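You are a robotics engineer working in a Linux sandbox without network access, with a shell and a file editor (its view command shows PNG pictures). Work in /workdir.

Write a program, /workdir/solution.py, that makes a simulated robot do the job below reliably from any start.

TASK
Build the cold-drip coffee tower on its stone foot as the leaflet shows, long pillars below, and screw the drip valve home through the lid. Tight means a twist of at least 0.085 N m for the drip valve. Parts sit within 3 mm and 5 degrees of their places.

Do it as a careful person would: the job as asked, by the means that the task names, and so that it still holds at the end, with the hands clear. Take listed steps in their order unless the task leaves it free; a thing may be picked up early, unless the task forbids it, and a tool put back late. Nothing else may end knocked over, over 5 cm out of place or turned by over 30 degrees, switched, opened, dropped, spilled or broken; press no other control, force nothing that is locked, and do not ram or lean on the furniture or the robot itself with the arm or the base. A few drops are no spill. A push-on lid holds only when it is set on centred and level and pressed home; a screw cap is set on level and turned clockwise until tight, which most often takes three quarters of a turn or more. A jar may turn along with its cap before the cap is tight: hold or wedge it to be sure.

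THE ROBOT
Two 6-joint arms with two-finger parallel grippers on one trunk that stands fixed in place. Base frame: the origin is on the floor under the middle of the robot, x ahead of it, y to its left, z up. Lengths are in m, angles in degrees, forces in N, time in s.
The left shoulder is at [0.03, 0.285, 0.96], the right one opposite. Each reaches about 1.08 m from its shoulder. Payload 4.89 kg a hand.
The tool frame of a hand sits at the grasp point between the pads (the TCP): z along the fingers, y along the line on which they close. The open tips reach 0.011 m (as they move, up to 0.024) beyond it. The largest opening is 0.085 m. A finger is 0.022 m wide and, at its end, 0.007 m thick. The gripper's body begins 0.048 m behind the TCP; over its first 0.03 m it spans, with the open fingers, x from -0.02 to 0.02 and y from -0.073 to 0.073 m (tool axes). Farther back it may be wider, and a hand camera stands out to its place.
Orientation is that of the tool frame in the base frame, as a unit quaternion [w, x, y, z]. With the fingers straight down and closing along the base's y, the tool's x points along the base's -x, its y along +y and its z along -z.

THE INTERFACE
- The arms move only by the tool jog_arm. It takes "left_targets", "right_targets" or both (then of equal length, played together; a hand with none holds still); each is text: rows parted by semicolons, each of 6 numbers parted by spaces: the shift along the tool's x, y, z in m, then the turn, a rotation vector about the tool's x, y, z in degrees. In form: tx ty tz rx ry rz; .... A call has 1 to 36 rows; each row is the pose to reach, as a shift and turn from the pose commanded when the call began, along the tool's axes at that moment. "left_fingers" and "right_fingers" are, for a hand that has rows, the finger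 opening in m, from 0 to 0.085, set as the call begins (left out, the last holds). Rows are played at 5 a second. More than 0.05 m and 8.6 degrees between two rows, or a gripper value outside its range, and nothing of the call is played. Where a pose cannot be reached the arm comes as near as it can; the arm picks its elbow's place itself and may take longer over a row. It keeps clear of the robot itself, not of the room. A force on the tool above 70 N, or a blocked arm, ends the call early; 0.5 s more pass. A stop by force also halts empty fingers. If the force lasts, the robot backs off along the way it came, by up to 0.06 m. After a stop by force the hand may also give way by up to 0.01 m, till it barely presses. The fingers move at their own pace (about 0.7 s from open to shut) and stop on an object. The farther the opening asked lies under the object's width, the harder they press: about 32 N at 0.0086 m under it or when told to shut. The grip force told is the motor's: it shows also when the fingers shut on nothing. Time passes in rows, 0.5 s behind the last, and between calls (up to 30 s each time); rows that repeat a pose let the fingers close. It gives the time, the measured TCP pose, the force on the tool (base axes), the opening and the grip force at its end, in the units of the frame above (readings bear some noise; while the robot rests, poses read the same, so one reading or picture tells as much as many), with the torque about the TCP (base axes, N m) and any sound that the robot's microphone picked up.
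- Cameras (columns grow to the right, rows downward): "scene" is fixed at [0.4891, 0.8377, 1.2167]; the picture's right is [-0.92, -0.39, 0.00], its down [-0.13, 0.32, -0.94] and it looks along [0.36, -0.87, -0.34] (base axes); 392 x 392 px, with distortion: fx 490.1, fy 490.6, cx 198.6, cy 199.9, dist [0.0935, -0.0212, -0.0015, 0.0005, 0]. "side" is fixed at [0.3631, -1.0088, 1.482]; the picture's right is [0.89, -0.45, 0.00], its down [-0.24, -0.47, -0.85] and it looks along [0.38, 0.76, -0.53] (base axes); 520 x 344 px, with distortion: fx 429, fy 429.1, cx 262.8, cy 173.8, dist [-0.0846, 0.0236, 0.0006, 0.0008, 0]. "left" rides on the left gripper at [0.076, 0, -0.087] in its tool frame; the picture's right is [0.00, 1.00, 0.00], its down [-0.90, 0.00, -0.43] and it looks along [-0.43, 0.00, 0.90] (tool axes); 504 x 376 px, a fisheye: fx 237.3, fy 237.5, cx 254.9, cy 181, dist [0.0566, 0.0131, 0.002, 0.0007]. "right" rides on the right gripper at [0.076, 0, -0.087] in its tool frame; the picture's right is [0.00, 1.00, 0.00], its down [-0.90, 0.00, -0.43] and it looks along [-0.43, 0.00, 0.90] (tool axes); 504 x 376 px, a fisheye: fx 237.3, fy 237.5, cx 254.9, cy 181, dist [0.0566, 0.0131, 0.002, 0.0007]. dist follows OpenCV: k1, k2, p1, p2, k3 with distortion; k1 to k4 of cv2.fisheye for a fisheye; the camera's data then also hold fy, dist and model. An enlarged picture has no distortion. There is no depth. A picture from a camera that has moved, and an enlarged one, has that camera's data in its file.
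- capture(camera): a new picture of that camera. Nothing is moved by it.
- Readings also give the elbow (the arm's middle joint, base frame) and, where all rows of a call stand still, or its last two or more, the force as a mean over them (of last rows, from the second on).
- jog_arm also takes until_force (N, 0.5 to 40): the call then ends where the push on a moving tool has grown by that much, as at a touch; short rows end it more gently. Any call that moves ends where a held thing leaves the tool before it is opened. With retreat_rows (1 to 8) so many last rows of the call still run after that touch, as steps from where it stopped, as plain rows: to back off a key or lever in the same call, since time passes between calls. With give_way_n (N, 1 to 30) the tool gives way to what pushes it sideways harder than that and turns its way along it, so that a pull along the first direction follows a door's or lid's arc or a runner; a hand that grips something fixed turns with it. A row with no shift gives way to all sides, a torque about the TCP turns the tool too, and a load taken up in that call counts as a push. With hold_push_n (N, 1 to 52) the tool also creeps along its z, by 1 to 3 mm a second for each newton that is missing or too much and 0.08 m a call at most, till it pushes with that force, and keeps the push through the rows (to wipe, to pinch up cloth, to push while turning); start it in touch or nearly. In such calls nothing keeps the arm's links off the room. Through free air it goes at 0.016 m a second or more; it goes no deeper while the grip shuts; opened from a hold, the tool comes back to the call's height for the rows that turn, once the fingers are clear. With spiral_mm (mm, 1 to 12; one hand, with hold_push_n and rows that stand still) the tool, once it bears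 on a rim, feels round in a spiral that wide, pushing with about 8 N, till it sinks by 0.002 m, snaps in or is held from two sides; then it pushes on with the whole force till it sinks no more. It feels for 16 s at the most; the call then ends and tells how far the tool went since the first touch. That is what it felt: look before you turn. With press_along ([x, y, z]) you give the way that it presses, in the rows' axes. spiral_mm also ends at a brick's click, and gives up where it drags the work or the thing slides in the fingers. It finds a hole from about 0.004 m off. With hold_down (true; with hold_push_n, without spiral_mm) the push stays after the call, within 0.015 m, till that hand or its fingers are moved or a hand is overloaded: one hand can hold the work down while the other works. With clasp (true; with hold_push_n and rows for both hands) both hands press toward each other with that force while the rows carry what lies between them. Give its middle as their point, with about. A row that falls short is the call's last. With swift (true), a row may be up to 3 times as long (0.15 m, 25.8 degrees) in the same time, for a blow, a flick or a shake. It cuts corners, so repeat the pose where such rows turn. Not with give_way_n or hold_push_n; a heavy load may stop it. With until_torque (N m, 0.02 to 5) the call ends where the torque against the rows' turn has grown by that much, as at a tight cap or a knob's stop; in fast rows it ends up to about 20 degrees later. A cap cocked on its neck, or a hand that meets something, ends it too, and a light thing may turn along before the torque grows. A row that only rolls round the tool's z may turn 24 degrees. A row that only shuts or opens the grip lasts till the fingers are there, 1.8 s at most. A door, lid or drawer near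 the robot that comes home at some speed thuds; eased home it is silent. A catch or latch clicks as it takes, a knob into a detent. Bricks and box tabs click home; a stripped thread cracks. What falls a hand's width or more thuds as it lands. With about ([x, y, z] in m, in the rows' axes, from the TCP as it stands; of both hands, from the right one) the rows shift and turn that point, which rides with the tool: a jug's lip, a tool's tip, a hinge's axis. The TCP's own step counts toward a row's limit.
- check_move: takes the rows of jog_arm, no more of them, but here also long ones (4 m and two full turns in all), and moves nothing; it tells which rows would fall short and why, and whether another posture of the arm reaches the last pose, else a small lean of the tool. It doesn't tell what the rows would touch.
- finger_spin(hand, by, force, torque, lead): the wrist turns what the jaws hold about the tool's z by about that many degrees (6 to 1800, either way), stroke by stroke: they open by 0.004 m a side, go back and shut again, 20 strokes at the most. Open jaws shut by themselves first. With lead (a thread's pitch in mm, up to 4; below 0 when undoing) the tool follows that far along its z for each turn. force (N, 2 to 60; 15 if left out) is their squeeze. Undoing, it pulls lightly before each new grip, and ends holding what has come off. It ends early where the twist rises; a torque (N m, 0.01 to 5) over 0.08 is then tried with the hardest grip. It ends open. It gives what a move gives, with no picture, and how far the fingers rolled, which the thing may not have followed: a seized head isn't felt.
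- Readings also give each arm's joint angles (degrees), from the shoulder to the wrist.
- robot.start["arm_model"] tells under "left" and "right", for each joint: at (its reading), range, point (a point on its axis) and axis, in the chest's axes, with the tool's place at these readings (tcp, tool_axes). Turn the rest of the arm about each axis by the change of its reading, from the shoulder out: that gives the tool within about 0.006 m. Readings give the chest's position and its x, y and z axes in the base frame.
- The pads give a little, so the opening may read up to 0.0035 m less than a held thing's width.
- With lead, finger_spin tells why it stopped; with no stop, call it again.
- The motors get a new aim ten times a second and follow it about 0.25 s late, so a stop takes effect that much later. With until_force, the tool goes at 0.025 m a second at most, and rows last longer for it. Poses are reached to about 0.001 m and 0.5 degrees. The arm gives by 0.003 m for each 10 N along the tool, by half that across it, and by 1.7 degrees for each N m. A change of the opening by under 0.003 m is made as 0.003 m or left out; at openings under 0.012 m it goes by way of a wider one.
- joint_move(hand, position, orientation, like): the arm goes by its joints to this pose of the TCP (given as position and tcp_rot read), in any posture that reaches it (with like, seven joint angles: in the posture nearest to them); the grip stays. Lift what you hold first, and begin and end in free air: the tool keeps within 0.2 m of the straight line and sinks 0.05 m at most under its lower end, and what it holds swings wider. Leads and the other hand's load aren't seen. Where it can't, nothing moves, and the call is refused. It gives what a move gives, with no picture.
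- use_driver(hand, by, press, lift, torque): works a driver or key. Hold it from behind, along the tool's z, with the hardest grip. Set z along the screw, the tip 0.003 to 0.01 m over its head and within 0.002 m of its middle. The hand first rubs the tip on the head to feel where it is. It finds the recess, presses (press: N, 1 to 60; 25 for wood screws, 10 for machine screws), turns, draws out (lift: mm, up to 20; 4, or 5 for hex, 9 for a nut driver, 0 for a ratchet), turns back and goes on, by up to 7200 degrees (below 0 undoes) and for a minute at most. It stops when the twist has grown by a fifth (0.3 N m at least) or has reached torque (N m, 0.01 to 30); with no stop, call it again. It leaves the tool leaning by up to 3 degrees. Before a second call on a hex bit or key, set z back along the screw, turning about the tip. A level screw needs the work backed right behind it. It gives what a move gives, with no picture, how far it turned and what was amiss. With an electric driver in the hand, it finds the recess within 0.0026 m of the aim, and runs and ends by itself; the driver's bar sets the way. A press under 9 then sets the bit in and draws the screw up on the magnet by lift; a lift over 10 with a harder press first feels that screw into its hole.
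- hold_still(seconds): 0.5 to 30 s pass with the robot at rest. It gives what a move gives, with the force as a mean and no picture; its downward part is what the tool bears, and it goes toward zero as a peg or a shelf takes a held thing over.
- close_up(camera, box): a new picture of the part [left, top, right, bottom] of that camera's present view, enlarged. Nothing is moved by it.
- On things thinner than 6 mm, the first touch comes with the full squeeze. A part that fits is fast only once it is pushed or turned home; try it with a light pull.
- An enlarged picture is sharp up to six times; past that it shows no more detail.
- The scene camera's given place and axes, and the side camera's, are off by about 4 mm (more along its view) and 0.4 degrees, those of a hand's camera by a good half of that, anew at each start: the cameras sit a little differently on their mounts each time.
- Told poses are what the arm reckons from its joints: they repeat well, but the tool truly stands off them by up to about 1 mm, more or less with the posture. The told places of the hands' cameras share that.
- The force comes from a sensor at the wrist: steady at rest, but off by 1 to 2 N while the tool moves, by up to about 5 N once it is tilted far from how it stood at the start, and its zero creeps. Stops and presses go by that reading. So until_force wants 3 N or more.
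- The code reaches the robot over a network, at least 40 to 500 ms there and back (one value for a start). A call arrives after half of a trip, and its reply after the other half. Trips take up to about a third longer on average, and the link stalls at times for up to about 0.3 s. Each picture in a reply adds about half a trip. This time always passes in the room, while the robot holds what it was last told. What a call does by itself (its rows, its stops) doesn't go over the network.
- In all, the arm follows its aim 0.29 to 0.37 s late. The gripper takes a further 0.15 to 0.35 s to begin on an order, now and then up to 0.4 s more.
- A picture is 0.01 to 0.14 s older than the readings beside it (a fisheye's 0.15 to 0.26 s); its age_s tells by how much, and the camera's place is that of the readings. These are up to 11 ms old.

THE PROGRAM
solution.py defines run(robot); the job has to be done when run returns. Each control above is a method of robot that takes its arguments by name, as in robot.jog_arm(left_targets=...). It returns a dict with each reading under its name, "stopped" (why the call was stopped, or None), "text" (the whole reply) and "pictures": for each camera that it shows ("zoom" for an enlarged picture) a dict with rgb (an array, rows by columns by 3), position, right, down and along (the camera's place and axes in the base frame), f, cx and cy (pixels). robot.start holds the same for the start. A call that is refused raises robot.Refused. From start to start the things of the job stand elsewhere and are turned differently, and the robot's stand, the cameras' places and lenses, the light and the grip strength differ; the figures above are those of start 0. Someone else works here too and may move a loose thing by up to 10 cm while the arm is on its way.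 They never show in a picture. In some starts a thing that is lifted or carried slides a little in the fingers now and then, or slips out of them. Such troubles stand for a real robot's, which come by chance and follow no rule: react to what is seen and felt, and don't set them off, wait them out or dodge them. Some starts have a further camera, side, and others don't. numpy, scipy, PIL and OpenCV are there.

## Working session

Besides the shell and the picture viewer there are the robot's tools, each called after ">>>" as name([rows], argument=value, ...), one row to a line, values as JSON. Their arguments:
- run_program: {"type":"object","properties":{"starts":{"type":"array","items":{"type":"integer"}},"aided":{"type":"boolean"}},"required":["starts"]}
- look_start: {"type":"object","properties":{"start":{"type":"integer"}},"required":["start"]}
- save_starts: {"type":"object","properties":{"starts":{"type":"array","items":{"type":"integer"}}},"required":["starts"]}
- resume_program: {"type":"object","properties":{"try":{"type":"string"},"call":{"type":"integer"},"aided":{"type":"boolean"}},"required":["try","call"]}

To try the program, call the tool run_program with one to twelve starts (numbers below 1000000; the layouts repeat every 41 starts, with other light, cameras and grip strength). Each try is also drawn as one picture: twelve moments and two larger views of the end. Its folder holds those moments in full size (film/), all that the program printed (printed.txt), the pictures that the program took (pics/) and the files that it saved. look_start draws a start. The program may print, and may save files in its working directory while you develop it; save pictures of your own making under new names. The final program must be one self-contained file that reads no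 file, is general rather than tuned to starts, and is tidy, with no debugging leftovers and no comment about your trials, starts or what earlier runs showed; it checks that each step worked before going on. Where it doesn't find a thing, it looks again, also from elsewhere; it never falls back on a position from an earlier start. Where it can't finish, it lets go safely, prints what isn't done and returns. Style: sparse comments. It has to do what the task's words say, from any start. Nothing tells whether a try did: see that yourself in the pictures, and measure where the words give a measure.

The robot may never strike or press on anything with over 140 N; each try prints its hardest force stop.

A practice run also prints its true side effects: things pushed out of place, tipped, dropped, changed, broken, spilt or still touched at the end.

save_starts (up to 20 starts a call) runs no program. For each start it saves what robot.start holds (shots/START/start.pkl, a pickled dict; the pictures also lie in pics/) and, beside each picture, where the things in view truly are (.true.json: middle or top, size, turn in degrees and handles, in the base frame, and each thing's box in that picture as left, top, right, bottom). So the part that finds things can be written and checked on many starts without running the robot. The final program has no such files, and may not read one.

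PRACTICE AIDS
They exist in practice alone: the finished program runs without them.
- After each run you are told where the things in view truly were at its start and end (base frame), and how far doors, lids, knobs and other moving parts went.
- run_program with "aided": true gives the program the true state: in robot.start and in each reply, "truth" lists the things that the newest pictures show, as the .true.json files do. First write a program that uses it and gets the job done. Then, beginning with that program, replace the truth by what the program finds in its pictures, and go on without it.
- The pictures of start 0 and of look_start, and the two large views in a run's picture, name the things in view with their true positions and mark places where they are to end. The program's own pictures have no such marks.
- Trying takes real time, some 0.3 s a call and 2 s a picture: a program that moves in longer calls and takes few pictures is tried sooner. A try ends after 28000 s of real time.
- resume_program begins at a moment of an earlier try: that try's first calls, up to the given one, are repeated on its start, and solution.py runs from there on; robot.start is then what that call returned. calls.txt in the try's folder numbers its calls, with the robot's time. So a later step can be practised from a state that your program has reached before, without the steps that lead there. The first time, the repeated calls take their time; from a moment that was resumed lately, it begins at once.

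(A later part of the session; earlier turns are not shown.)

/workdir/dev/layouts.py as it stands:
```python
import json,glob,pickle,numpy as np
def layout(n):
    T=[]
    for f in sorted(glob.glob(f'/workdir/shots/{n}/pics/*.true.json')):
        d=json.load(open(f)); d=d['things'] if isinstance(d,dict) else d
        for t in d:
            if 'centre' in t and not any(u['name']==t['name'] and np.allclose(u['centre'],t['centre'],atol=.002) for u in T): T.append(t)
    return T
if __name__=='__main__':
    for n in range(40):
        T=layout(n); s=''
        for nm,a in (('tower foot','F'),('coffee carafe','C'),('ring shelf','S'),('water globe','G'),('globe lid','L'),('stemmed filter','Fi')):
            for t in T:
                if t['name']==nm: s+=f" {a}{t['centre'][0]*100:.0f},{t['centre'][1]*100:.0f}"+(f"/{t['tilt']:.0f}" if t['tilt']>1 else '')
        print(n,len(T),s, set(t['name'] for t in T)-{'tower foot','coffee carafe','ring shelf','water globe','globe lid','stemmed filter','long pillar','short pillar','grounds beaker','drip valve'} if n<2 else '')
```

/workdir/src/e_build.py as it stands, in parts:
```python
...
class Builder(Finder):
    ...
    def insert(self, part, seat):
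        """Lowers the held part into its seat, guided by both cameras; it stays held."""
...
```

>>> run_program(starts=[43,44,45,46,47,48,49,50,51,52,53,54], aided=true)

```text
start 43: the program ran to its end; ended at 1221 s after 538 calls; force stops 0; side effects: none; picture: runs/023_start43/film.png
truly, at the start (base frame, m): tower foot middle [0.785, -0.08, 0.752], turned -90.0 degrees; long pillar middle [0.895, -0.245, 0.812], turned -90.0 degrees; long pillar middle [0.895, -0.315, 0.812], turned -90.0 degrees; long pillar middle [0.895, -0.385, 0.812], turned -90.0 degrees; ring shelf middle [0.783, 0.141, 0.757], turned -86.0 degrees; short pillar middle [0.83, -0.245, 0.795], turned -90.0 degrees; short pillar middle [0.83, -0.315, 0.795], turned -90.0 degrees; short pillar middle [0.83, -0.385, 0.795], turned -90.0 degrees; ring shelf middle [0.91, 0.281, 0.757], turned -86.0 degrees; coffee carafe middle [0.776, 0.275, 0.791], turned 5.0 degrees; grounds beaker middle [0.744, -0.255, 0.786], turned -90.0 degrees; stemmed filter middle [0.858, -0.453, 0.793], turned -112.0 degrees; water globe middle [0.946, -0.019, 0.781], turned -60.0 degrees; globe lid middle [0.966, -0.465, 0.753], turned -169.0 degrees; drip valve middle [0.742, -0.45, 0.803], turned 90.0 degrees; pillar board middle [0.81, -0.355, 0.756], turned -90.0 degrees
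truly, at the end (base frame, m): tower foot middle [0.785, -0.08, 0.752], turned -90.0 degrees; long pillar middle [0.847, -0.08, 0.819], turned -66.0 degrees; long pillar middle [0.754, -0.026, 0.819], turned -6.0 degrees; long pillar middle [0.753, -0.134, 0.819], turned -54.0 degrees; ring shelf middle [0.784, -0.08, 0.883], turned -90.0 degrees; short pillar middle [0.846, -0.081, 0.929], turned -66.0 degrees; short pillar middle [0.753, -0.026, 0.929], turned -90.0 degrees; short pillar middle [0.752, -0.134, 0.929], turned -66.0 degrees; ring shelf middle [0.784, -0.08, 0.976], turned -91.0 degrees; coffee carafe middle [0.785, -0.08, 0.803], turned -20.0 degrees; grounds beaker middle [0.784, -0.08, 0.894], turned -78.0 degrees; stemmed filter middle [0.784, -0.08, 0.905], turned -88.0 degrees; water globe middle [0.783, -0.08, 1.01], turned -39.0 degrees; globe lid middle [0.782, -0.08, 1.057], turned -148.0 degrees; drip valve middle [0.783, -0.08, 1.029], turned 112.0 degrees
The tower stands, and the valve is tight at 0.26 N m.

start 44: the program ran to its end; ended at 1689 s after 845 calls; force stops 0; side effects: none; picture: runs/023_start44/film.png
truly, at the start (base frame, m): tower foot middle [0.835, 0.02, 0.752], turned -90.0 degrees; long pillar middle [0.945, -0.145, 0.812], turned -90.0 degrees; long pillar middle [0.945, -0.215, 0.812], turned -90.0 degrees; long pillar middle [0.945, -0.285, 0.812], turned -90.0 degrees; ring shelf middle [0.832, 0.229, 0.757], turned -90.0 degrees; short pillar middle [0.88, -0.145, 0.795], turned -90.0 degrees; short pillar middle [0.88, -0.215, 0.795], turned -90.0 degrees; short pillar middle [0.88, -0.285, 0.795], turned -90.0 degrees; ring shelf middle [0.976, 0.432, 0.757], turned -138.0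 degrees; coffee carafe middle [0.773, 0.37, 0.791], turned -161.0 degrees; grounds beaker middle [0.794, -0.155, 0.786], turned -90.0 degrees; stemmed filter middle [0.814, -0.296, 0.793], turned 1.0 degrees; water globe middle [1.0, 0.123, 0.786], turned 141.0 degrees; globe lid middle [0.977, -0.337, 0.759], turned 4.0 degrees; drip valve middle [0.792, -0.35, 0.803], turned 90.0 degrees; pillar board middle [0.86, -0.255, 0.756], turned -90.0 degrees
truly, at the end (base frame, m): tower foot middle [0.835, 0.02, 0.752], turned -90.0 degrees; long pillar middle [0.897, 0.021, 0.819], turned -72.0 degrees; long pillar middle [0.804, 0.074, 0.819], turned -5.0 degrees; long pillar middle [0.804, -0.034, 0.819], turned -65.0 degrees; ring shelf middle [0.835, 0.02, 0.883], turned -89.0 degrees; short pillar middle [0.897, 0.021, 0.929], turned -66.0 degrees; short pillar middle [0.803, 0.073, 0.929], turned -89.0 degrees; short pillar middle [0.805, -0.034, 0.929], turned -77.0 degrees; ring shelf middle [0.835, 0.02, 0.976], turned 151.0 degrees; coffee carafe middle [0.835, 0.02, 0.803], turned 175.0 degrees; grounds beaker middle [0.835, 0.02, 0.894], turned -89.0 degrees; stemmed filter middle [0.835, 0.019, 0.905], turned -35.0 degrees; water globe middle [0.836, 0.02, 1.01], turned 131.0 degrees; globe lid middle [0.835, 0.019, 1.057], turned 27.0 degrees; drip valve middle [0.836, 0.02, 1.029], turned 121.0 degrees; coffee tower leaflet middle [1.174, 0.015, 0.873], turned -90.0 degrees
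EXC <run_path>.Trouble: the left arm was stopped: stopped in row 4 (left hand): the held thing left the tool; the commanded pose is now the measured one
!!! #161 SLIP the shelf slipped out of the fingers tool(807.2 181.3 937.5) w 38.0
Looking again: the shelf slipped out of the fingers.
!!! #184 SLIP the shelf slipped out of the fingers tool(800.2 164.8 798.7) w 37.2
Looking again: the shelf slipped out of the fingers.

start 45: the program ran to its end; ended at 1024 s after 473 calls; force stops 0; side effects: tower globe is still touched; picture: runs/023_start45/film.png
truly, at the start (base frame, m): tower foot middle [0.785, -0.08, 0.752], turned -90.0 degrees; long pillar middle [0.895, -0.245, 0.812], turned -90.0 degrees; long pillar middle [0.895, -0.315, 0.812], turned -90.0 degrees; long pillar middle [0.895, -0.385, 0.812], turned -90.0 degrees; ring shelf middle [0.782, 0.13, 0.757], turned -90.0 degrees; short pillar middle [0.83, -0.245, 0.795], turned -90.0 degrees; short pillar middle [0.83, -0.315, 0.795], turned -90.0 degrees; short pillar middle [0.83, -0.385, 0.795], turned -90.0 degrees; ring shelf middle [0.918, 0.262, 0.757], turned -90.0 degrees; coffee carafe middle [0.765, 0.266, 0.791], turned 78.0 degrees; grounds beaker middle [0.744, -0.255, 0.786], turned -90.0 degrees; stemmed filter middle [0.742, -0.355, 0.793], turned -90.0 degrees; water globe middle [0.951, 0.019, 0.785], turned 146.0 degrees; globe lid middle [0.958, -0.342, 0.753], turned -89.0 degrees; drip valve middle [0.742, -0.45, 0.803], turned 90.0 degrees; wide glassware board middle [0.85, 0.196, 0.744], turned -90.0 degrees
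truly, at the end (base frame, m): tower foot middle [0.785, -0.08, 0.752], turned -90.0 degrees; long pillar middle [0.847, -0.08, 0.819], turned -66.0 degrees; long pillar middle [0.754, -0.026, 0.819], turned -5.0 degrees; long pillar middle [0.754, -0.133, 0.819], turned -53.0 degrees; ring shelf middle [0.785, -0.079, 0.883], turned -90.0 degrees; short pillar middle [0.846, -0.079, 0.929], turned -66.0 degrees; short pillar middle [0.754, -0.025, 0.929], turned -78.0 degrees; short pillar middle [0.753, -0.132, 0.929], turned -66.0 degrees; ring shelf middle [0.784, -0.078, 0.976], turned -90.0 degrees; coffee carafe middle [0.785, -0.08, 0.803], turned 54.0 degrees; grounds beaker middle [0.785, -0.079, 0.894], turned -78.0 degrees; stemmed filter middle [0.785, -0.079, 0.905], turned -66.0 degrees; water globe middle [0.784, -0.078, 1.01], turned 158.0 degrees; globe lid middle [0.784, -0.078, 1.057], turned -65.0 degrees; drip valve middle [0.784, -0.078, 1.029], turned 119.0 degrees; coffee tower leaflet middle [1.125, -0.08, 0.873], turned -90.0 degrees
EXC <run_path>.Trouble: the left arm was stopped: stopped in row 4 (left hand): the held thing left the tool; the commanded pose is now the measured one
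Looking again: the globe is no longer where it was.

start 46: the program ran to its end; ended at 995 s after 473 calls; force stops 0; side effects: none; picture: runs/023_start46/film.png
truly, at the start (base frame, m): tower foot middle [0.785, -0.03, 0.752], turned -90.0 degrees; long pillar middle [0.895, -0.195, 0.812], turned -90.0 degrees; long pillar middle [0.895, -0.265, 0.812], turned -90.0 degrees; long pillar middle [0.895, -0.335, 0.812], turned -90.0 degrees; ring shelf middle [0.771, 0.178, 0.757], turned -93.0 degrees; short pillar middle [0.83, -0.195, 0.795], turned -90.0 degrees; short pillar middle [0.83, -0.265, 0.795], turned -90.0 degrees; short pillar middle [0.83, -0.335, 0.795], turned -90.0 degrees; ring shelf middle [0.962, 0.374, 0.757], turned 104.0 degrees; coffee carafe middle [0.762, 0.34, 0.791], turned 148.0 degrees; grounds beaker middle [0.744, -0.205, 0.786], turned -90.0 degrees; stemmed filter middle [0.967, -0.26, 0.785], turned -38.0 degrees; water globe middle [0.948, 0.049, 0.781], turned 19.0 degrees; globe lid middle [0.915, -0.403, 0.761], turned 157.0 degrees; drip valve middle [0.742, -0.4, 0.803], turned 90.0 degrees; wide glassware board middle [0.843, 0.24, 0.744], turned -93.0 degrees
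truly, at the end (base frame, m): tower foot middle [0.785, -0.03, 0.752], turned -90.0 degrees; long pillar middle [0.847, -0.03, 0.819], turned -54.0 degrees; long pillar middle [0.754, 0.023, 0.819], turned -3.0 degrees; long pillar middle [0.754, -0.084, 0.819], turned -56.0 degrees; ring shelf middle [0.785, -0.03, 0.883], turned -90.0 degrees; short pillar middle [0.847, -0.03, 0.929], turned -66.0 degrees; short pillar middle [0.753, 0.023, 0.929], turned -78.0 degrees; short pillar middle [0.754, -0.085, 0.929], turned -78.0 degrees; ring shelf middle [0.784, -0.031, 0.976], turned 30.0 degrees; coffee carafe middle [0.785, -0.03, 0.803], turned 123.0 degrees; grounds beaker middle [0.785, -0.031, 0.894], turned -79.0 degrees; stemmed filter middle [0.784, -0.03, 0.905], turned -26.0 degrees; water globe middle [0.784, -0.031, 1.01], turned 20.0 degrees; globe lid middle [0.783, -0.031, 1.057], turned -178.0 degrees; drip valve middle [0.784, -0.031, 1.029], turned 115.0 degrees
The tower stands, and the valve is tight at 0.28 N m.

start 47: the program ran to its end; ended at 1058 s after 539 calls; force stops 0; side effects: none; picture: runs/023_start47/film.png
truly, at the start (base frame, m): tower foot middle [0.785, -0.13, 0.752], turned -90.0 degrees; long pillar middle [0.895, -0.295, 0.812], turned -90.0 degrees; long pillar middle [0.895, -0.365, 0.812], turned -90.0 degrees; long pillar middle [0.895, -0.435, 0.812], turned -90.0 degrees; ring shelf middle [0.787, 0.101, 0.757], turned -91.0 degrees; short pillar middle [0.83, -0.295, 0.795], turned -90.0 degrees; short pillar middle [0.83, -0.365, 0.795], turned -90.0 degrees; short pillar middle [0.83, -0.435, 0.795], turned -90.0 degrees; ring shelf middle [0.925, 0.232, 0.757], turned -91.0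 degrees; coffee carafe middle [0.721, 0.266, 0.791], turned 22.0 degrees; grounds beaker middle [0.744, -0.305, 0.786], turned -90.0 degrees; stemmed filter middle [0.809, -0.494, 0.793], turned 132.0 degrees; water globe middle [0.946, -0.157, 0.781], turned 123.0 degrees; globe lid middle [0.906, -0.52, 0.761], turned -98.0 degrees; drip valve middle [0.742, -0.5, 0.803], turned 90.0 degrees; pillar board middle [0.81, -0.405, 0.756], turned -90.0 degrees
truly, at the end (base frame, m): tower foot middle [0.785, -0.13, 0.752], turned -90.0 degrees; long pillar middle [0.847, -0.129, 0.819], turned -66.0 degrees; long pillar middle [0.754, -0.076, 0.819], turned -6.0 degrees; long pillar middle [0.754, -0.183, 0.819], turned -54.0 degrees; ring shelf middle [0.785, -0.129, 0.883], turned -90.0 degrees; short pillar middle [0.846, -0.129, 0.929], turned -66.0 degrees; short pillar middle [0.753, -0.076, 0.929], turned -78.0 degrees; short pillar middle [0.754, -0.183, 0.93], turned -66.0 degrees; ring shelf middle [0.784, -0.129, 0.976], turned -90.0 degrees; coffee carafe middle [0.785, -0.129, 0.803], turned -5.0 degrees; grounds beaker middle [0.785, -0.129, 0.894], turned -78.0 degrees; stemmed filter middle [0.785, -0.129, 0.905], turned 155.0 degrees; water globe middle [0.785, -0.129, 1.01], turned 148.0 degrees; globe lid middle [0.786, -0.129, 1.057], turned -65.0 degrees; drip valve middle [0.785, -0.129, 1.029], turned 126.0 degrees; coffee tower leaflet middle [1.125, -0.13, 0.873], turned -90.0 degrees
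EXC <run_path>.Trouble: the left arm was stopped: stopped in row 4 (left hand): the held thing left the tool; the commanded pose is now the measured one

start 48: the program ran to its end; ended at 1095 s after 522 calls; force stops 0; side effects: none; picture: runs/023_start48/film.png
truly, at the start (base frame, m): tower foot middle [0.835, -0.08, 0.752], turned -90.0 degrees; long pillar middle [0.945, -0.245, 0.812], turned -90.0 degrees; long pillar middle [0.945, -0.315, 0.812], turned -90.0 degrees; long pillar middle [0.945, -0.385, 0.812], turned -90.0 degrees; ring shelf middle [0.822, 0.138, 0.757], turned -94.0 degrees; short pillar middle [0.88, -0.245, 0.795], turned -90.0 degrees; short pillar middle [0.88, -0.315, 0.795], turned -90.0 degrees; short pillar middle [0.88, -0.385, 0.795], turned -90.0 degrees; ring shelf middle [0.966, 0.261, 0.757], turned -94.0 degrees; coffee carafe middle [0.819, 0.326, 0.791], turned -26.0 degrees; grounds beaker middle [0.794, -0.255, 0.786], turned -90.0 degrees; stemmed filter middle [1.018, -0.335, 0.785], turned -72.0 degrees; water globe middle [0.99, 0.021, 0.786], turned 179.0 degrees; globe lid middle [0.969, -0.448, 0.761], turned -36.0 degrees; drip valve middle [0.792, -0.45, 0.803], turned 90.0 degrees; pillar board middle [0.86, -0.355, 0.756], turned -90.0 degrees
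truly, at the end (base frame, m): tower foot middle [0.835, -0.08, 0.752], turned -90.0 degrees; long pillar middle [0.897, -0.081, 0.819], turned -55.0 degrees; long pillar middle [0.804, -0.026, 0.819], turned -6.0 degrees; long pillar middle [0.804, -0.134, 0.819], turned -54.0 degrees; ring shelf middle [0.835, -0.081, 0.883], turned -90.0 degrees; short pillar middle [0.896, -0.082, 0.93], turned -67.0 degrees; short pillar middle [0.804, -0.027, 0.929], turned -103.0 degrees; short pillar middle [0.803, -0.134, 0.929], turned -66.0 degrees; ring shelf middle [0.834, -0.081, 0.976], turned -91.0 degrees; coffee carafe middle [0.835, -0.08, 0.803], turned -49.0 degrees; grounds beaker middle [0.834, -0.081, 0.894], turned -79.0 degrees; stemmed filter middle [0.835, -0.081, 0.905], turned -49.0 degrees; water globe middle [0.835, -0.081, 1.01], turned 176.0 degrees; globe lid middle [0.835, -0.081, 1.057], turned -27.0 degrees; drip valve middle [0.835, -0.081, 1.029], turned 100.0 degrees
The tower stands, and the valve is tight at 0.22 N m.

start 49: the program ran to its end; ended at 1149 s after 583 calls; force stops 0; side effects: none; picture: runs/023_start49/film.png
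truly, at the start (base frame, m): tower foot middle [0.785, 0.07, 0.752], turned -90.0 degrees; long pillar middle [0.895, -0.095, 0.812], turned -90.0 degrees; long pillar middle [0.895, -0.165, 0.812], turned -90.0 degrees; long pillar middle [0.895, -0.235, 0.812], turned -90.0 degrees; ring shelf middle [0.782, 0.279, 0.757], turned -90.0 degrees; short pillar middle [0.83, -0.095, 0.795], turned -90.0 degrees; short pillar middle [0.83, -0.165, 0.795], turned -90.0 degrees; short pillar middle [0.83, -0.235, 0.795], turned -90.0 degrees; ring shelf middle [0.918, 0.411, 0.757], turned -90.0 degrees; coffee carafe middle [0.728, 0.448, 0.791], turned 36.0 degrees; grounds beaker middle [0.744, -0.105, 0.786], turned -90.0 degrees; stemmed filter middle [0.742, -0.205, 0.793], turned -90.0 degrees; water globe middle [0.951, 0.146, 0.781], turned 109.0 degrees; globe lid middle [0.968, -0.159, 0.753], turned -154.0 degrees; drip valve middle [0.742, -0.3, 0.803], turned 90.0 degrees; pillar board middle [0.81, -0.205, 0.756], turned -90.0 degrees
truly, at the end (base frame, m): tower foot middle [0.785, 0.07, 0.752], turned -90.0 degrees; long pillar middle [0.847, 0.07, 0.819], turned -102.0 degrees; long pillar middle [0.754, 0.124, 0.819], turned -42.0 degrees; long pillar middle [0.754, 0.016, 0.819], turned -66.0 degrees; ring shelf middle [0.785, 0.07, 0.883], turned -90.0 degrees; short pillar middle [0.847, 0.07, 0.929], turned -102.0 degrees; short pillar middle [0.754, 0.124, 0.929], turned -6.0 degrees; short pillar middle [0.754, 0.017, 0.929], turned -66.0 degrees; ring shelf middle [0.785, 0.07, 0.976], turned -90.0 degrees; coffee carafe middle [0.785, 0.071, 0.803], turned 12.0 degrees; grounds beaker middle [0.786, 0.07, 0.894], turned -78.0 degrees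; stemmed filter middle [0.786, 0.071, 0.905], turned -65.0 degrees; water globe middle [0.785, 0.07, 1.01], turned 133.0 degrees; globe lid middle [0.785, 0.07, 1.057], turned -131.0 degrees; drip valve middle [0.785, 0.07, 1.029], turned 113.0 degrees
Looking again: the carafe is no longer where it was.
The tower stands, and the valve is tight at 0.19 N m.

start 50: the program ran to its end; ended at 1256 s after 504 calls; force stops 0; side effects: none; picture: runs/023_start50/film.png
truly, at the start (base frame, m): tower foot middle [0.785, -0.03, 0.752], turned -90.0 degrees; long pillar middle [0.895, -0.195, 0.812], turned -90.0 degrees; long pillar middle [0.895, -0.265, 0.812], turned -90.0 degrees; long pillar middle [0.895, -0.335, 0.812], turned -90.0 degrees; ring shelf middle [0.773, 0.186, 0.757], turned -90.0 degrees; short pillar middle [0.83, -0.195, 0.795], turned -90.0 degrees; short pillar middle [0.83, -0.265, 0.795], turned -90.0 degrees; short pillar middle [0.83, -0.335, 0.795], turned -90.0 degrees; ring shelf middle [0.908, 0.319, 0.757], turned -90.0 degrees; coffee carafe middle [0.724, 0.343, 0.791], turned -169.0 degrees; grounds beaker middle [0.744, -0.205, 0.786], turned -90.0 degrees; stemmed filter middle [0.725, -0.34, 0.793], turned 99.0 degrees; water globe middle [0.938, -0.027, 0.781], turned -15.0 degrees; globe lid middle [0.862, -0.436, 0.761], turned -76.0 degrees; drip valve middle [0.742, -0.4, 0.803], turned 90.0 degrees; pillar board middle [0.81, -0.305, 0.756], turned -90.0 degrees
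truly, at the end (base frame, m): tower foot middle [0.785, -0.03, 0.752], turned -90.0 degrees; long pillar middle [0.847, -0.03, 0.819], turned -67.0 degrees; long pillar middle [0.755, 0.024, 0.819], turned -7.0 degrees; long pillar middle [0.754, -0.083, 0.819], turned -54.0 degrees; ring shelf middle [0.785, -0.03, 0.883], turned -91.0 degrees; short pillar middle [0.847, -0.031, 0.929], turned -67.0 degrees; short pillar middle [0.755, 0.024, 0.929], turned -91.0 degrees; short pillar middle [0.753, -0.083, 0.929], turned -79.0 degrees; ring shelf middle [0.785, -0.03, 0.976], turned -92.0 degrees; coffee carafe middle [0.785, -0.029, 0.803], turned 167.0 degrees; grounds beaker middle [0.785, -0.03, 0.894], turned -80.0 degrees; stemmed filter middle [0.785, -0.03, 0.905], turned 145.0 degrees; water globe middle [0.785, -0.03, 1.01], turned -40.0 degrees; globe lid middle [0.785, -0.03, 1.057], turned -78.0 degrees; drip valve middle [0.785, -0.03, 1.029], turned 101.0 degrees; coffee tower leaflet middle [1.127, -0.004, 0.873], turned -90.0 degrees
EXC <run_path>.Trouble: the left arm was stopped: stopped in row 4 (left hand): the held thing left the tool; the commanded pose is now the measured one

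start 51: the program ran to its end; ended at 1193 s after 562 calls; force stops 0; side effects: none; picture: runs/023_start51/film.png
truly, at the start (base frame, m): tower foot middle [0.785, 0.02, 0.752], turned -90.0 degrees; long pillar middle [0.895, -0.145, 0.812], turned -90.0 degrees; long pillar middle [0.895, -0.215, 0.812], turned -90.0 degrees; long pillar middle [0.895, -0.285, 0.812], turned -90.0 degrees; ring shelf middle [0.771, 0.241, 0.757], turned -94.0 degrees; short pillar middle [0.83, -0.145, 0.795], turned -90.0 degrees; short pillar middle [0.83, -0.215, 0.795], turned -90.0 degrees; short pillar middle [0.83, -0.285, 0.795], turned -90.0 degrees; ring shelf middle [0.88, 0.415, 0.757], turned -3.0 degrees; coffee carafe middle [0.712, 0.386, 0.791], turned -17.0 degrees; grounds beaker middle [0.744, -0.155, 0.786], turned -90.0 degrees; stemmed filter middle [0.97, -0.183, 0.785], turned 41.0 degrees; water globe middle [0.935, 0.197, 0.789], turned -94.0 degrees; globe lid middle [0.966, -0.369, 0.753], turned 63.0 degrees; drip valve middle [0.742, -0.35, 0.803], turned 90.0 degrees; wide glassware board middle [0.844, 0.302, 0.744], turned -94.0 degrees
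truly, at the end (base frame, m): tower foot middle [0.785, 0.02, 0.752], turned -90.0 degrees; long pillar middle [0.847, 0.02, 0.819], turned -101.0 degrees; long pillar middle [0.754, 0.074, 0.819], turned 5.0 degrees; long pillar middle [0.753, -0.034, 0.819], turned -65.0 degrees; ring shelf middle [0.785, 0.02, 0.883], turned -91.0 degrees; short pillar middle [0.847, 0.019, 0.929], turned -115.0 degrees; short pillar middle [0.755, 0.074, 0.929], turned -7.0 degrees; short pillar middle [0.753, -0.033, 0.929], turned -79.0 degrees; ring shelf middle [0.785, 0.02, 0.976], turned -91.0 degrees; coffee carafe middle [0.785, 0.02, 0.803], turned -40.0 degrees; grounds beaker middle [0.786, 0.02, 0.894], turned -78.0 degrees; stemmed filter middle [0.785, 0.02, 0.905], turned 66.0 degrees; water globe middle [0.786, 0.021, 1.01], turned -108.0 degrees; globe lid middle [0.786, 0.021, 1.057], turned 94.0 degrees; drip valve middle [0.786, 0.021, 1.029], turned 124.0 degrees; coffee tower leaflet middle [1.126, 0.011, 0.873], turned -90.0 degrees
EXC <run_path>.Trouble: the left arm was stopped: stopped in row 4 (left hand): the held thing left the tool; the commanded pose is now the measured one
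The globe stopped short of its seat; trying again.

start 52: the program ran to its end; ended at 1019 s after 466 calls; force stops 0; side effects: none; picture: runs/023_start52/film.png
truly, at the start (base frame, m): tower foot middle [0.785, 0.02, 0.752], turned -90.0 degrees; long pillar middle [0.895, -0.145, 0.812], turned -90.0 degrees; long pillar middle [0.895, -0.215, 0.812], turned -90.0 degrees; long pillar middle [0.895, -0.285, 0.812], turned -90.0 degrees; ring shelf middle [0.782, 0.229, 0.757], turned -90.0 degrees; short pillar middle [0.83, -0.145, 0.795], turned -90.0 degrees; short pillar middle [0.83, -0.215, 0.795], turned -90.0 degrees; short pillar middle [0.83, -0.285, 0.795], turned -90.0 degrees; ring shelf middle [0.948, 0.432, 0.757], turned 172.0 degrees; coffee carafe middle [0.742, 0.42, 0.791], turned 12.0 degrees; grounds beaker middle [0.744, -0.155, 0.786], turned -90.0 degrees; stemmed filter middle [0.963, -0.215, 0.785], turned 82.0 degrees; water globe middle [0.952, 0.078, 0.781], turned 39.0 degrees; globe lid middle [0.845, -0.389, 0.761], turned 127.0 degrees; drip valve middle [0.742, -0.35, 0.803], turned 90.0 degrees; pillar board middle [0.81, -0.255, 0.756], turned -90.0 degrees
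truly, at the end (base frame, m): tower foot middle [0.785, 0.02, 0.752], turned -90.0 degrees; long pillar middle [0.847, 0.02, 0.819], turned -101.0 degrees; long pillar middle [0.754, 0.074, 0.819], turned 7.0 degrees; long pillar middle [0.754, -0.034, 0.819], turned -65.0 degrees; ring shelf middle [0.785, 0.02, 0.883], turned -90.0 degrees; short pillar middle [0.847, 0.021, 0.929], turned -65.0 degrees; short pillar middle [0.754, 0.073, 0.929], turned -77.0 degrees; short pillar middle [0.755, -0.034, 0.929], turned -77.0 degrees; ring shelf middle [0.785, 0.02, 0.976], turned 151.0 degrees; coffee carafe middle [0.785, 0.02, 0.803], turned -11.0 degrees; grounds beaker middle [0.785, 0.02, 0.894], turned -77.0 degrees; stemmed filter middle [0.785, 0.019, 0.905], turned 108.0 degrees; water globe middle [0.786, 0.02, 1.01], turned 66.0 degrees; globe lid middle [0.786, 0.02, 1.057], turned 153.0 degrees; drip valve middle [0.786, 0.02, 1.029], turned 128.0 degrees; coffee tower leaflet middle [1.125, 0.02, 0.873], turned -90.0 degrees
EXC <run_path>.Trouble: the left arm was stopped: stopped in row 4 (left hand): the held thing left the tool; the commanded pose is now the measured one

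start 53: the program ran to its end; ended at 1227 s after 582 calls; force stops 0; side effects: none; picture: runs/023_start53/film.png
truly, at the start (base frame, m): tower foot middle [0.785, -0.03, 0.752], turned -90.0 degrees; long pillar middle [0.895, -0.195, 0.812], turned -90.0 degrees; long pillar middle [0.895, -0.265, 0.812], turned -90.0 degrees; long pillar middle [0.895, -0.335, 0.812], turned -90.0 degrees; ring shelf middle [0.782, 0.179, 0.757], turned -90.0 degrees; short pillar middle [0.83, -0.195, 0.795], turned -90.0 degrees; short pillar middle [0.83, -0.265, 0.795], turned -90.0 degrees; short pillar middle [0.83, -0.335, 0.795], turned -90.0 degrees; ring shelf middle [0.895, 0.374, 0.757], turned -108.0 degrees; coffee carafe middle [0.711, 0.367, 0.791], turned 132.0 degrees; grounds beaker middle [0.744, -0.205, 0.786], turned -90.0 degrees; stemmed filter middle [0.94, -0.441, 0.789], turned 54.0 degrees; water globe middle [0.951, 0.124, 0.789], turned 56.0 degrees; globe lid middle [0.964, -0.238, 0.753], turned 91.0 degrees; drip valve middle [0.742, -0.4, 0.803], turned 90.0 degrees
truly, at the end (base frame, m): tower foot middle [0.785, -0.03, 0.752], turned -90.0 degrees; long pillar middle [0.847, -0.03, 0.819], turned -66.0 degrees; long pillar middle [0.754, 0.024, 0.819], turned -6.0 degrees; long pillar middle [0.753, -0.083, 0.819], turned -42.0 degrees; ring shelf middle [0.784, -0.03, 0.883], turned -90.0 degrees; short pillar middle [0.846, -0.03, 0.929], turned -67.0 degrees; short pillar middle [0.753, 0.024, 0.929], turned -90.0 degrees; short pillar middle [0.753, -0.083, 0.929], turned -78.0 degrees; ring shelf middle [0.784, -0.029, 0.976], turned -91.0 degrees; coffee carafe middle [0.784, -0.03, 0.803], turned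 97.0 degrees; grounds beaker middle [0.785, -0.029, 0.894], turned -78.0 degrees; stemmed filter middle [0.784, -0.029, 0.905], turned 77.0 degrees; water globe middle [0.784, -0.029, 1.01], turned 32.0 degrees; globe lid middle [0.784, -0.029, 1.057], turned 114.0 degrees; drip valve middle [0.784, -0.029, 1.029], turned 114.0 degrees; coffee tower leaflet middle [1.125, -0.03, 0.873], turned -90.0 degrees
EXC <run_path>.Trouble: the left arm was stopped: stopped in row 4 (left hand): the held thing left the tool; the commanded pose is now the measured one
Looking again: the fingers did not close on the globe.

start 54: the program ran to its end; ended at 1107 s after 449 calls; force stops 0; side effects: none; picture: runs/023_start54/film.png
truly, at the start (base frame, m): tower foot middle [0.785, -0.03, 0.752], turned -90.0 degrees; long pillar middle [0.895, -0.195, 0.812], turned -90.0 degrees; long pillar middle [0.895, -0.265, 0.812], turned -90.0 degrees; long pillar middle [0.895, -0.335, 0.812], turned -90.0 degrees; ring shelf middle [0.771, 0.171, 0.757], turned -91.0 degrees; short pillar middle [0.83, -0.195, 0.795], turned -90.0 degrees; short pillar middle [0.83, -0.265, 0.795], turned -90.0 degrees; short pillar middle [0.83, -0.335, 0.795], turned -90.0 degrees; ring shelf middle [0.91, 0.301, 0.757], turned -91.0 degrees; coffee carafe middle [0.762, 0.368, 0.791], turned 167.0 degrees; grounds beaker middle [0.744, -0.205, 0.786], turned -90.0 degrees; stemmed filter middle [0.742, -0.305, 0.793], turned -90.0 degrees; water globe middle [0.936, 0.136, 0.789], turned -91.0 degrees; globe lid middle [0.949, -0.356, 0.753], turned 2.0 degrees; drip valve middle [0.742, -0.4, 0.803], turned 90.0 degrees; wide glassware board middle [0.84, 0.236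, 0.744], turned -91.0 degrees
truly, at the end (base frame, m): tower foot middle [0.785, -0.03, 0.752], turned -90.0 degrees; long pillar middle [0.847, -0.03, 0.819], turned -67.0 degrees; long pillar middle [0.754, 0.024, 0.819], turned -6.0 degrees; long pillar middle [0.754, -0.083, 0.819], turned -54.0 degrees; ring shelf middle [0.785, -0.03, 0.883], turned -90.0 degrees; short pillar middle [0.847, -0.031, 0.929], turned -66.0 degrees; short pillar middle [0.754, 0.024, 0.929], turned -91.0 degrees; short pillar middle [0.753, -0.083, 0.929], turned -79.0 degrees; ring shelf middle [0.785, -0.03, 0.976], turned -91.0 degrees; coffee carafe middle [0.785, -0.029, 0.803], turned 132.0 degrees; grounds beaker middle [0.785, -0.03, 0.894], turned -78.0 degrees; stemmed filter middle [0.784, -0.031, 0.905], turned -78.0 degrees; water globe middle [0.785, -0.031, 1.01], turned -117.0 degrees; globe lid middle [0.785, -0.031, 1.057], turned 24.0 degrees; drip valve middle [0.785, -0.031, 1.029], turned 113.0 degrees; coffee tower leaflet middle [1.12, 0.027, 0.873], turned -90.0 degrees
EXC <run_path>.Trouble: the left arm was stopped: stopped in row 5 (left hand): the held thing left the tool; the commanded pose is now the measured one
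```

```bash
cd /workdir; python3 - <<'EOF'
import sys; sys.path.insert(0,'dev')
from layouts import layout
for n in (3,9,10,13,2,4):
    print(n,[t['centre'] for t in layout(n) if 'leaflet' in t['name'] or 'foot' in t['name']])
EOF
for n in 43 44 45 46 47 48 49 50 51 52 53 54; do echo == $n; grep -E "tighten|bear_down|SLIP|search|Looking|short of|in screw|in let_go|set_aside|heard|sound" runs/023_start$n/log.txt | cut -c1-140; grep -c "left the tool" runs/023_start$n/log.txt; done
```

```text
3 [[0.835, 0.02, 0.752]]
9 [[0.785, -0.03, 0.752]]
10 [[0.785, 0.02, 0.752]]
13 [[0.785, -0.03, 0.752]]
2 [[0.785, -0.08, 0.752]]
4 [[0.785, -0.08, 0.752]]
== 43
#372 t=826 cpu=83 bear_down left F(1.2 0.5 0.8) w85.0
#451 tighten -> None
#510 tighten -> None
#527 tighten -> 0.2563642964962358
0
== 44
#36 t=84 cpu=35 set_aside globe
!!! #161 SLIP the shelf slipped out of the fingers tool(807.2 181.3 937.5) w 38.0
Looking again: the shelf slipped out of the fingers.
#163 t=374 cpu=51 search shelf
!!! #184 SLIP the shelf slipped out of the fingers tool(800.2 164.8 798.7) w 37.2
Looking again: the shelf slipped out of the fingers.
#186 t=436 cpu=55 search shelf
#446 t=993 cpu=89 bear_down left F(0.1 0.8 0.5) w85.0
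#503 tighten -> None
#538 tighten -> None
#552 tighten -> None
#590 tighten -> None
#628 tighten -> None
#660 tighten -> None
#712 tighten -> None
#756 tighten -> None
#794 tighten -> None
#811 tighten -> None
#843 tighten -> 0.16542500000000002
  File "solution.py", line 1365, in screw
6
== 45
Looking again: the globe is no longer where it was.
#302 t=595 cpu=72 search globe
#391 t=786 cpu=86 bear_down left F(4.1 3.5 -2.6) w85.0
#471 tighten -> 0.1718868687076942
  File "solution.py", line 1365, in screw
2
== 46
#374 t=729 cpu=83 bear_down left F(-0.2 1.0 0.6) w84.8
#445 tighten -> None
#462 tighten -> 0.28494452855410424
0
== 47
#37 t=75 cpu=38 set_aside globe
#400 t=760 cpu=88 bear_down left F(-4.5 1.9 0.1) w85.0
#472 tighten -> None
#517 tighten -> None
#537 tighten -> 0.19767998554164334
  File "solution.py", line 1365, in screw
2
== 48
#37 t=79 cpu=35 set_aside globe
#396 t=788 cpu=82 bear_down left F(1.3 2.2 3.2) w85.0
#473 tighten -> None
#511 tighten -> 0.21633140652937
0
== 49
Looking again: the carafe is no longer where it was.
#39 t=120 cpu=36 search carafe
#388 t=773 cpu=87 bear_down left F(2.6 -0.7 1.6) w85.0
#525 tighten -> None
#572 tighten -> 0.19015863980881564
0
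== 50
#36 t=91 cpu=38 set_aside globe
#396 t=950 cpu=89 bear_down left F(1.6 0.3 -2.2) w85.0
#428 t=1071 cpu=89 bear_down left F(2.0 0.7 3.1) w64.6
#502 tighten -> 0.33635319523311497
  File "solution.py", line 1365, in screw
7
== 51
The globe stopped short of its seat; trying again.
#383 t=805 cpu=81 bear_down left F(1.5 0.0 -0.1) w85.0
#493 tighten -> None
#513 tighten -> None
#543 tighten -> None
#560 tighten -> 0.4609457731360003
  File "solution.py", line 1365, in screw
2
== 52
#375 t=770 cpu=86 bear_down left F(-2.2 -1.2 -0.4) w85.0
#464 tighten -> 0.2879148024153186
  File "solution.py", line 1365, in screw
3
== 53
Looking again: the fingers did not close on the globe.
#308 t=636 cpu=74 search globe
#397 t=843 cpu=87 bear_down left F(-0.5 1.9 -0.1) w85.0
#460 tighten -> None
#520 tighten -> None
#560 tighten -> None
#580 tighten -> 0.26239477620125584
  File "solution.py", line 1365, in screw
2
== 54
#374 t=866 cpu=83 bear_down left F(-2.0 3.6 -1.9) w84.8
#427 tighten -> None
#447 tighten -> 0.2927207980414424
  File "solution.py", line 1365, in screw
2
```

```bash
cd /workdir; sed -n '/add shelf/,$p' runs/023_start44/log.txt | head -75 | cut -c1-190
```

```text
#152 t=351 cpu=49 add shelf
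#153 t=357 cpu=51 pick left shelf yaw -24 lean 19 room 64
   #156 pick shelf q=0.77 at(831.0 228.9 747.5) moved(-0.8 0.2 0.4) err(-1.0 -0.1 -0.5) tilt 0.2/0 
   #161 stop: stopped in row 7 (left hand): the held thing left the tool; the commanded pose is now the measured one | F(0.4 -0.1 0.0)
!!! #161 SLIP the shelf slipped out of the fingers tool(807.2 181.3 937.5) w 38.0
    ring shelf [0.836, 0.206, 0.757] 0 -116.0
    ring shelf [0.976, 0.432, 0.757] 0 -138.0
Looking again: the shelf slipped out of the fingers.
#163 t=374 cpu=51 search shelf
   #171 refine shelf q=0.77 at(835.5 203.9 745.6) moved(-0.6 0.6 0.6) err(-0.5 -2.0 -2.4) tilt 0.6/0 
   #176 refine shelf q=0.75 at(835.3 205.3 747.9) moved(-1.6 1.3 2.3) err(-0.6 -0.7 -0.1) tilt 0.3/0 
#177 t=420 cpu=55 pick left shelf yaw -38 lean 19 room 64
   #180 pick shelf q=0.76 at(835.0 205.5 748.1) moved(-0.3 0.2 0.2) err(-1.0 -0.5 0.1) tilt 0.2/0 
   #184 stop: stopped in row 6 (left hand): the held thing left the tool; the commanded pose is now the measured one | F(0.6 -0.3 -0.8)
!!! #184 SLIP the shelf slipped out of the fingers tool(800.2 164.8 798.7) w 37.2
    ring shelf [0.835, 0.203, 0.757] 0 -116.0
    ring shelf [0.976, 0.432, 0.757] 0 -138.0
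Looking again: the shelf slipped out of the fingers.
#186 t=436 cpu=55 search shelf
   #195 refine shelf q=0.78 at(835.1 201.6 746.5) moved(-1.3 0.3 1.5) err(0.1 -1.3 -1.5) tilt 0.4/0 
   #200 refine shelf q=0.75 at(834.8 202.4 748.1) moved(-0.2 0.8 1.7) err(-0.2 -0.5 0.1) tilt 0.3/0 
#201 t=484 cpu=59 pick left shelf yaw -38 lean 19 room 64
   #204 pick shelf q=0.77 at(834.5 202.7 748.2) moved(-0.3 0.3 0.0) err(-0.5 -0.3 0.2) tilt 0.2/0 
#210 t=506 cpu=60 insert yaw -12 w 51.6 F 39
   #212 measure foot q=0.66 at(834.7 19.9 740.0) moved(-0.2 -0.3 -0.0) err(-0.3 -0.1 0.0) tilt 0.1/0 0.66 0.64 0.70
   #212 measure shelf q=0.76 at(835.5 18.8 909.2) moved(-0.4 -0.8 1.5) err(-0.6 -0.3 0.2) tilt 1.1/1 0.66 0.66 0.64 0.70
     seat error (-0.8 1.5 -35.1) turn(-0.4 1.0 0.3)
   #215 measure foot q=0.66 at(834.6 20.0 740.0) moved(-0.1 0.2 -0.0) err(-0.4 -0.0 0.0) tilt 0.0/0 0.64 0.59 0.70
   #215 measure shelf q=0.76 at(835.0 19.9 890.8) moved(0.2 0.0 1.0) err(0.0 -0.1 -0.2) tilt 0.2/0 0.66 0.66 0.59 0.70
     seat error (-0.4 0.4 -16.7) turn(-0.2 -0.1 0.4)
     seat error (0.7 -0.2 -12.5) turn(-0.0 -0.2 -0.1)
   #219 measure foot q=0.64 at(834.4 20.1 740.0) moved(-0.1 0.2 -0.0) err(-0.6 0.1 0.0) tilt 0.0/0 0.60 0.42 0.68
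   #219 measure shelf q=0.75 at(834.9 20.1 874.1) moved(-0.2 -0.1 0.8) err(-0.1 0.1 0.1) tilt 0.1/0 0.64 0.60 0.39 0.68
     seat error (-0.3 0.1 -0.1) turn(-0.1 -0.1 -0.2)
   #223 confirm foot q=0.64 at(834.4 20.0 740.0) moved(0.1 -0.1 -0.0) err(-0.6 0.0 0.0) tilt 0.1/0 0.65 0.50 0.69
   #223 confirm shelf q=0.78 at(834.3 19.7 873.8) moved(-0.3 -0.4 -0.3) err(-0.7 -0.2 -0.2) tilt 0.2/0 
     seat error (0.3 0.6 0.3) turn(0.1 -0.1 0.1)
#223 t=522 cpu=61 add beaker
#224 t=530 cpu=63 pick right beaker yaw 24 lean 19 room 69
   #226 pick beaker q=0.69 at(793.7 -155.0 747.8) moved(-0.9 -0.2 0.5) err(-0.3 0.1 -0.1) tilt 0.1/0 
#232 t=549 cpu=64 insert yaw 24 w 54.8 F 40
   #234 measure shelf q=0.71 at(834.6 19.5 874.0) moved(0.3 -0.3 0.0) err(-0.4 -0.5 0.0) tilt 0.1/0 
   #234 measure beaker q=0.60 at(833.8 19.7 917.9) moved(-0.2 -0.1 0.0) err(-0.2 -0.3 -0.0) tilt 0.1/0 0.71
     seat error (0.9 -0.3 -61.8) turn(0.1 -0.0 0.0)
   #237 measure shelf q=0.74 at(834.7 19.7 874.0) moved(-0.0 0.3 0.0) err(-0.3 -0.3 0.0) tilt 0.1/0 
   #237 measure beaker q=0.63 at(834.8 19.2 901.2) moved(-0.0 0.1 -0.2) err(-0.2 0.3 0.3) tilt 0.1/0 0.73
     seat error (-0.1 0.4 -45.1) turn(0.1 -0.0 0.0)
     seat error (0.7 -0.1 -39.8) turn(0.1 -0.0 0.0)
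   #239 stop: stopped in row 31 (right hand): the force on the tool changed by as much as was asked; the commanded pose now  | F(-0.4 0.0 1.0)
   #241 measure shelf q=0.76 at(834.7 19.7 874.0) moved(0.0 0.1 0.0) err(-0.3 -0.3 0.0) tilt 0.1/0 
   #241 measure beaker q=0.66 at(834.9 19.6 855.7) moved(0.0 -0.4 -0.1) err(-0.0 -0.2 -0.2) tilt 0.3/0 0.76
     seat error (-0.2 0.1 0.4) turn(0.3 -0.1 0.0)
   #245 confirm shelf q=0.78 at(834.8 19.8 874.1) moved(0.1 0.1 0.0) err(-0.2 -0.2 0.1) tilt 0.1/0 
   #245 confirm beaker q=0.70 at(835.0 19.7 856.4) moved(0.3 -0.0 0.3) err(0.1 -0.2 0.5) tilt 0.2/0 
     seat error (-0.2 0.1 -0.3) turn(0.2 -0.1 0.0)
#245 t=568 cpu=65 add filter
   #249 refine filter q=0.74 at(815.3 -296.2 747.7) moved(1.4 -1.3 -0.3) err(1.2 -0.1 -0.3) tilt 0.1/0 
#249 t=580 cpu=67 pick right filter yaw 60 lean 19 room 58
   #252 pick filter q=0.70 at(814.4 -295.4 747.5) moved(0.2 0.7 -0.2) err(0.4 0.8 -0.5) tilt 0.2/0 
#259 t=609 cpu=67 insert yaw 24 w 14.9 F 40
   #261 measure beaker q=0.70 at(835.0 19.8 855.9) moved(0.0 0.1 -0.1) err(0.0 -0.2 0.0) tilt 0.1/0 0.69
   #261 measure filter q=0.64 at(834.1 19.9 960.6) moved(0.2 1.3 0.6) err(0.1 -0.4 1.6) tilt 0.4/0 0.69 0.69
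     seat error (1.0 -0.2 -100.6) turn(-0.4 -0.1 0.0)
   #264 measure beaker q=0.70 at(835.0 19.8 855.9) moved(-0.1 -0.0 -0.1) err(-0.0 -0.2 0.0) tilt 0.1/0 0.73
   #264 measure filter q=0.67 at(834.5 20.4 941.7) moved(1.4 0.2 -0.5) err(0.6 0.2 0.7) tilt 0.3/0 0.68 0.73
     seat error (0.5 -0.6 -81.7) turn(-0.2 -0.2 0.0)
     seat error (-0.4 0.6 -77.7) turn(0.5 -0.0 0.0)
   #267 stop: stopped in row 21 (right hand): the force on the tool changed by as much as was asked; the commanded pose now  | F(-0.4 -0.1 0.7)
   #269 measure beaker q=0.71 at(835.0 19.9 855.9) moved(0.0 0.1 -0.1) err(0.0 -0.1 0.0) tilt 0.1/0 0.76
   #269 measure filter q=0.60 at(834.6 19.3 860.4) moved(0.5 -0.1 -0.5) err(-0.3 0.4 0.4) tilt 0.2/0 0.71 0.77
     seat error (0.4 0.6 -0.4) turn(0.1 -0.1 0.0)
   #273 confirm beaker q=0.72 at(834.9 19.9 855.9) moved(-0.1 0.1 -0.1) err(-0.0 -0.0 0.0) tilt 0.1/0 0.76
   #273 confirm filter q=0.57 at(834.7 19.1 860.7) moved(-0.3 -0.8 0.7) err(-0.4 0.1 0.7) tilt 0.1/0 
     seat error (0.3 0.9 -0.8) turn(0.1 0.1 0.0)
#273 t=634 cpu=68 add short pillar
```

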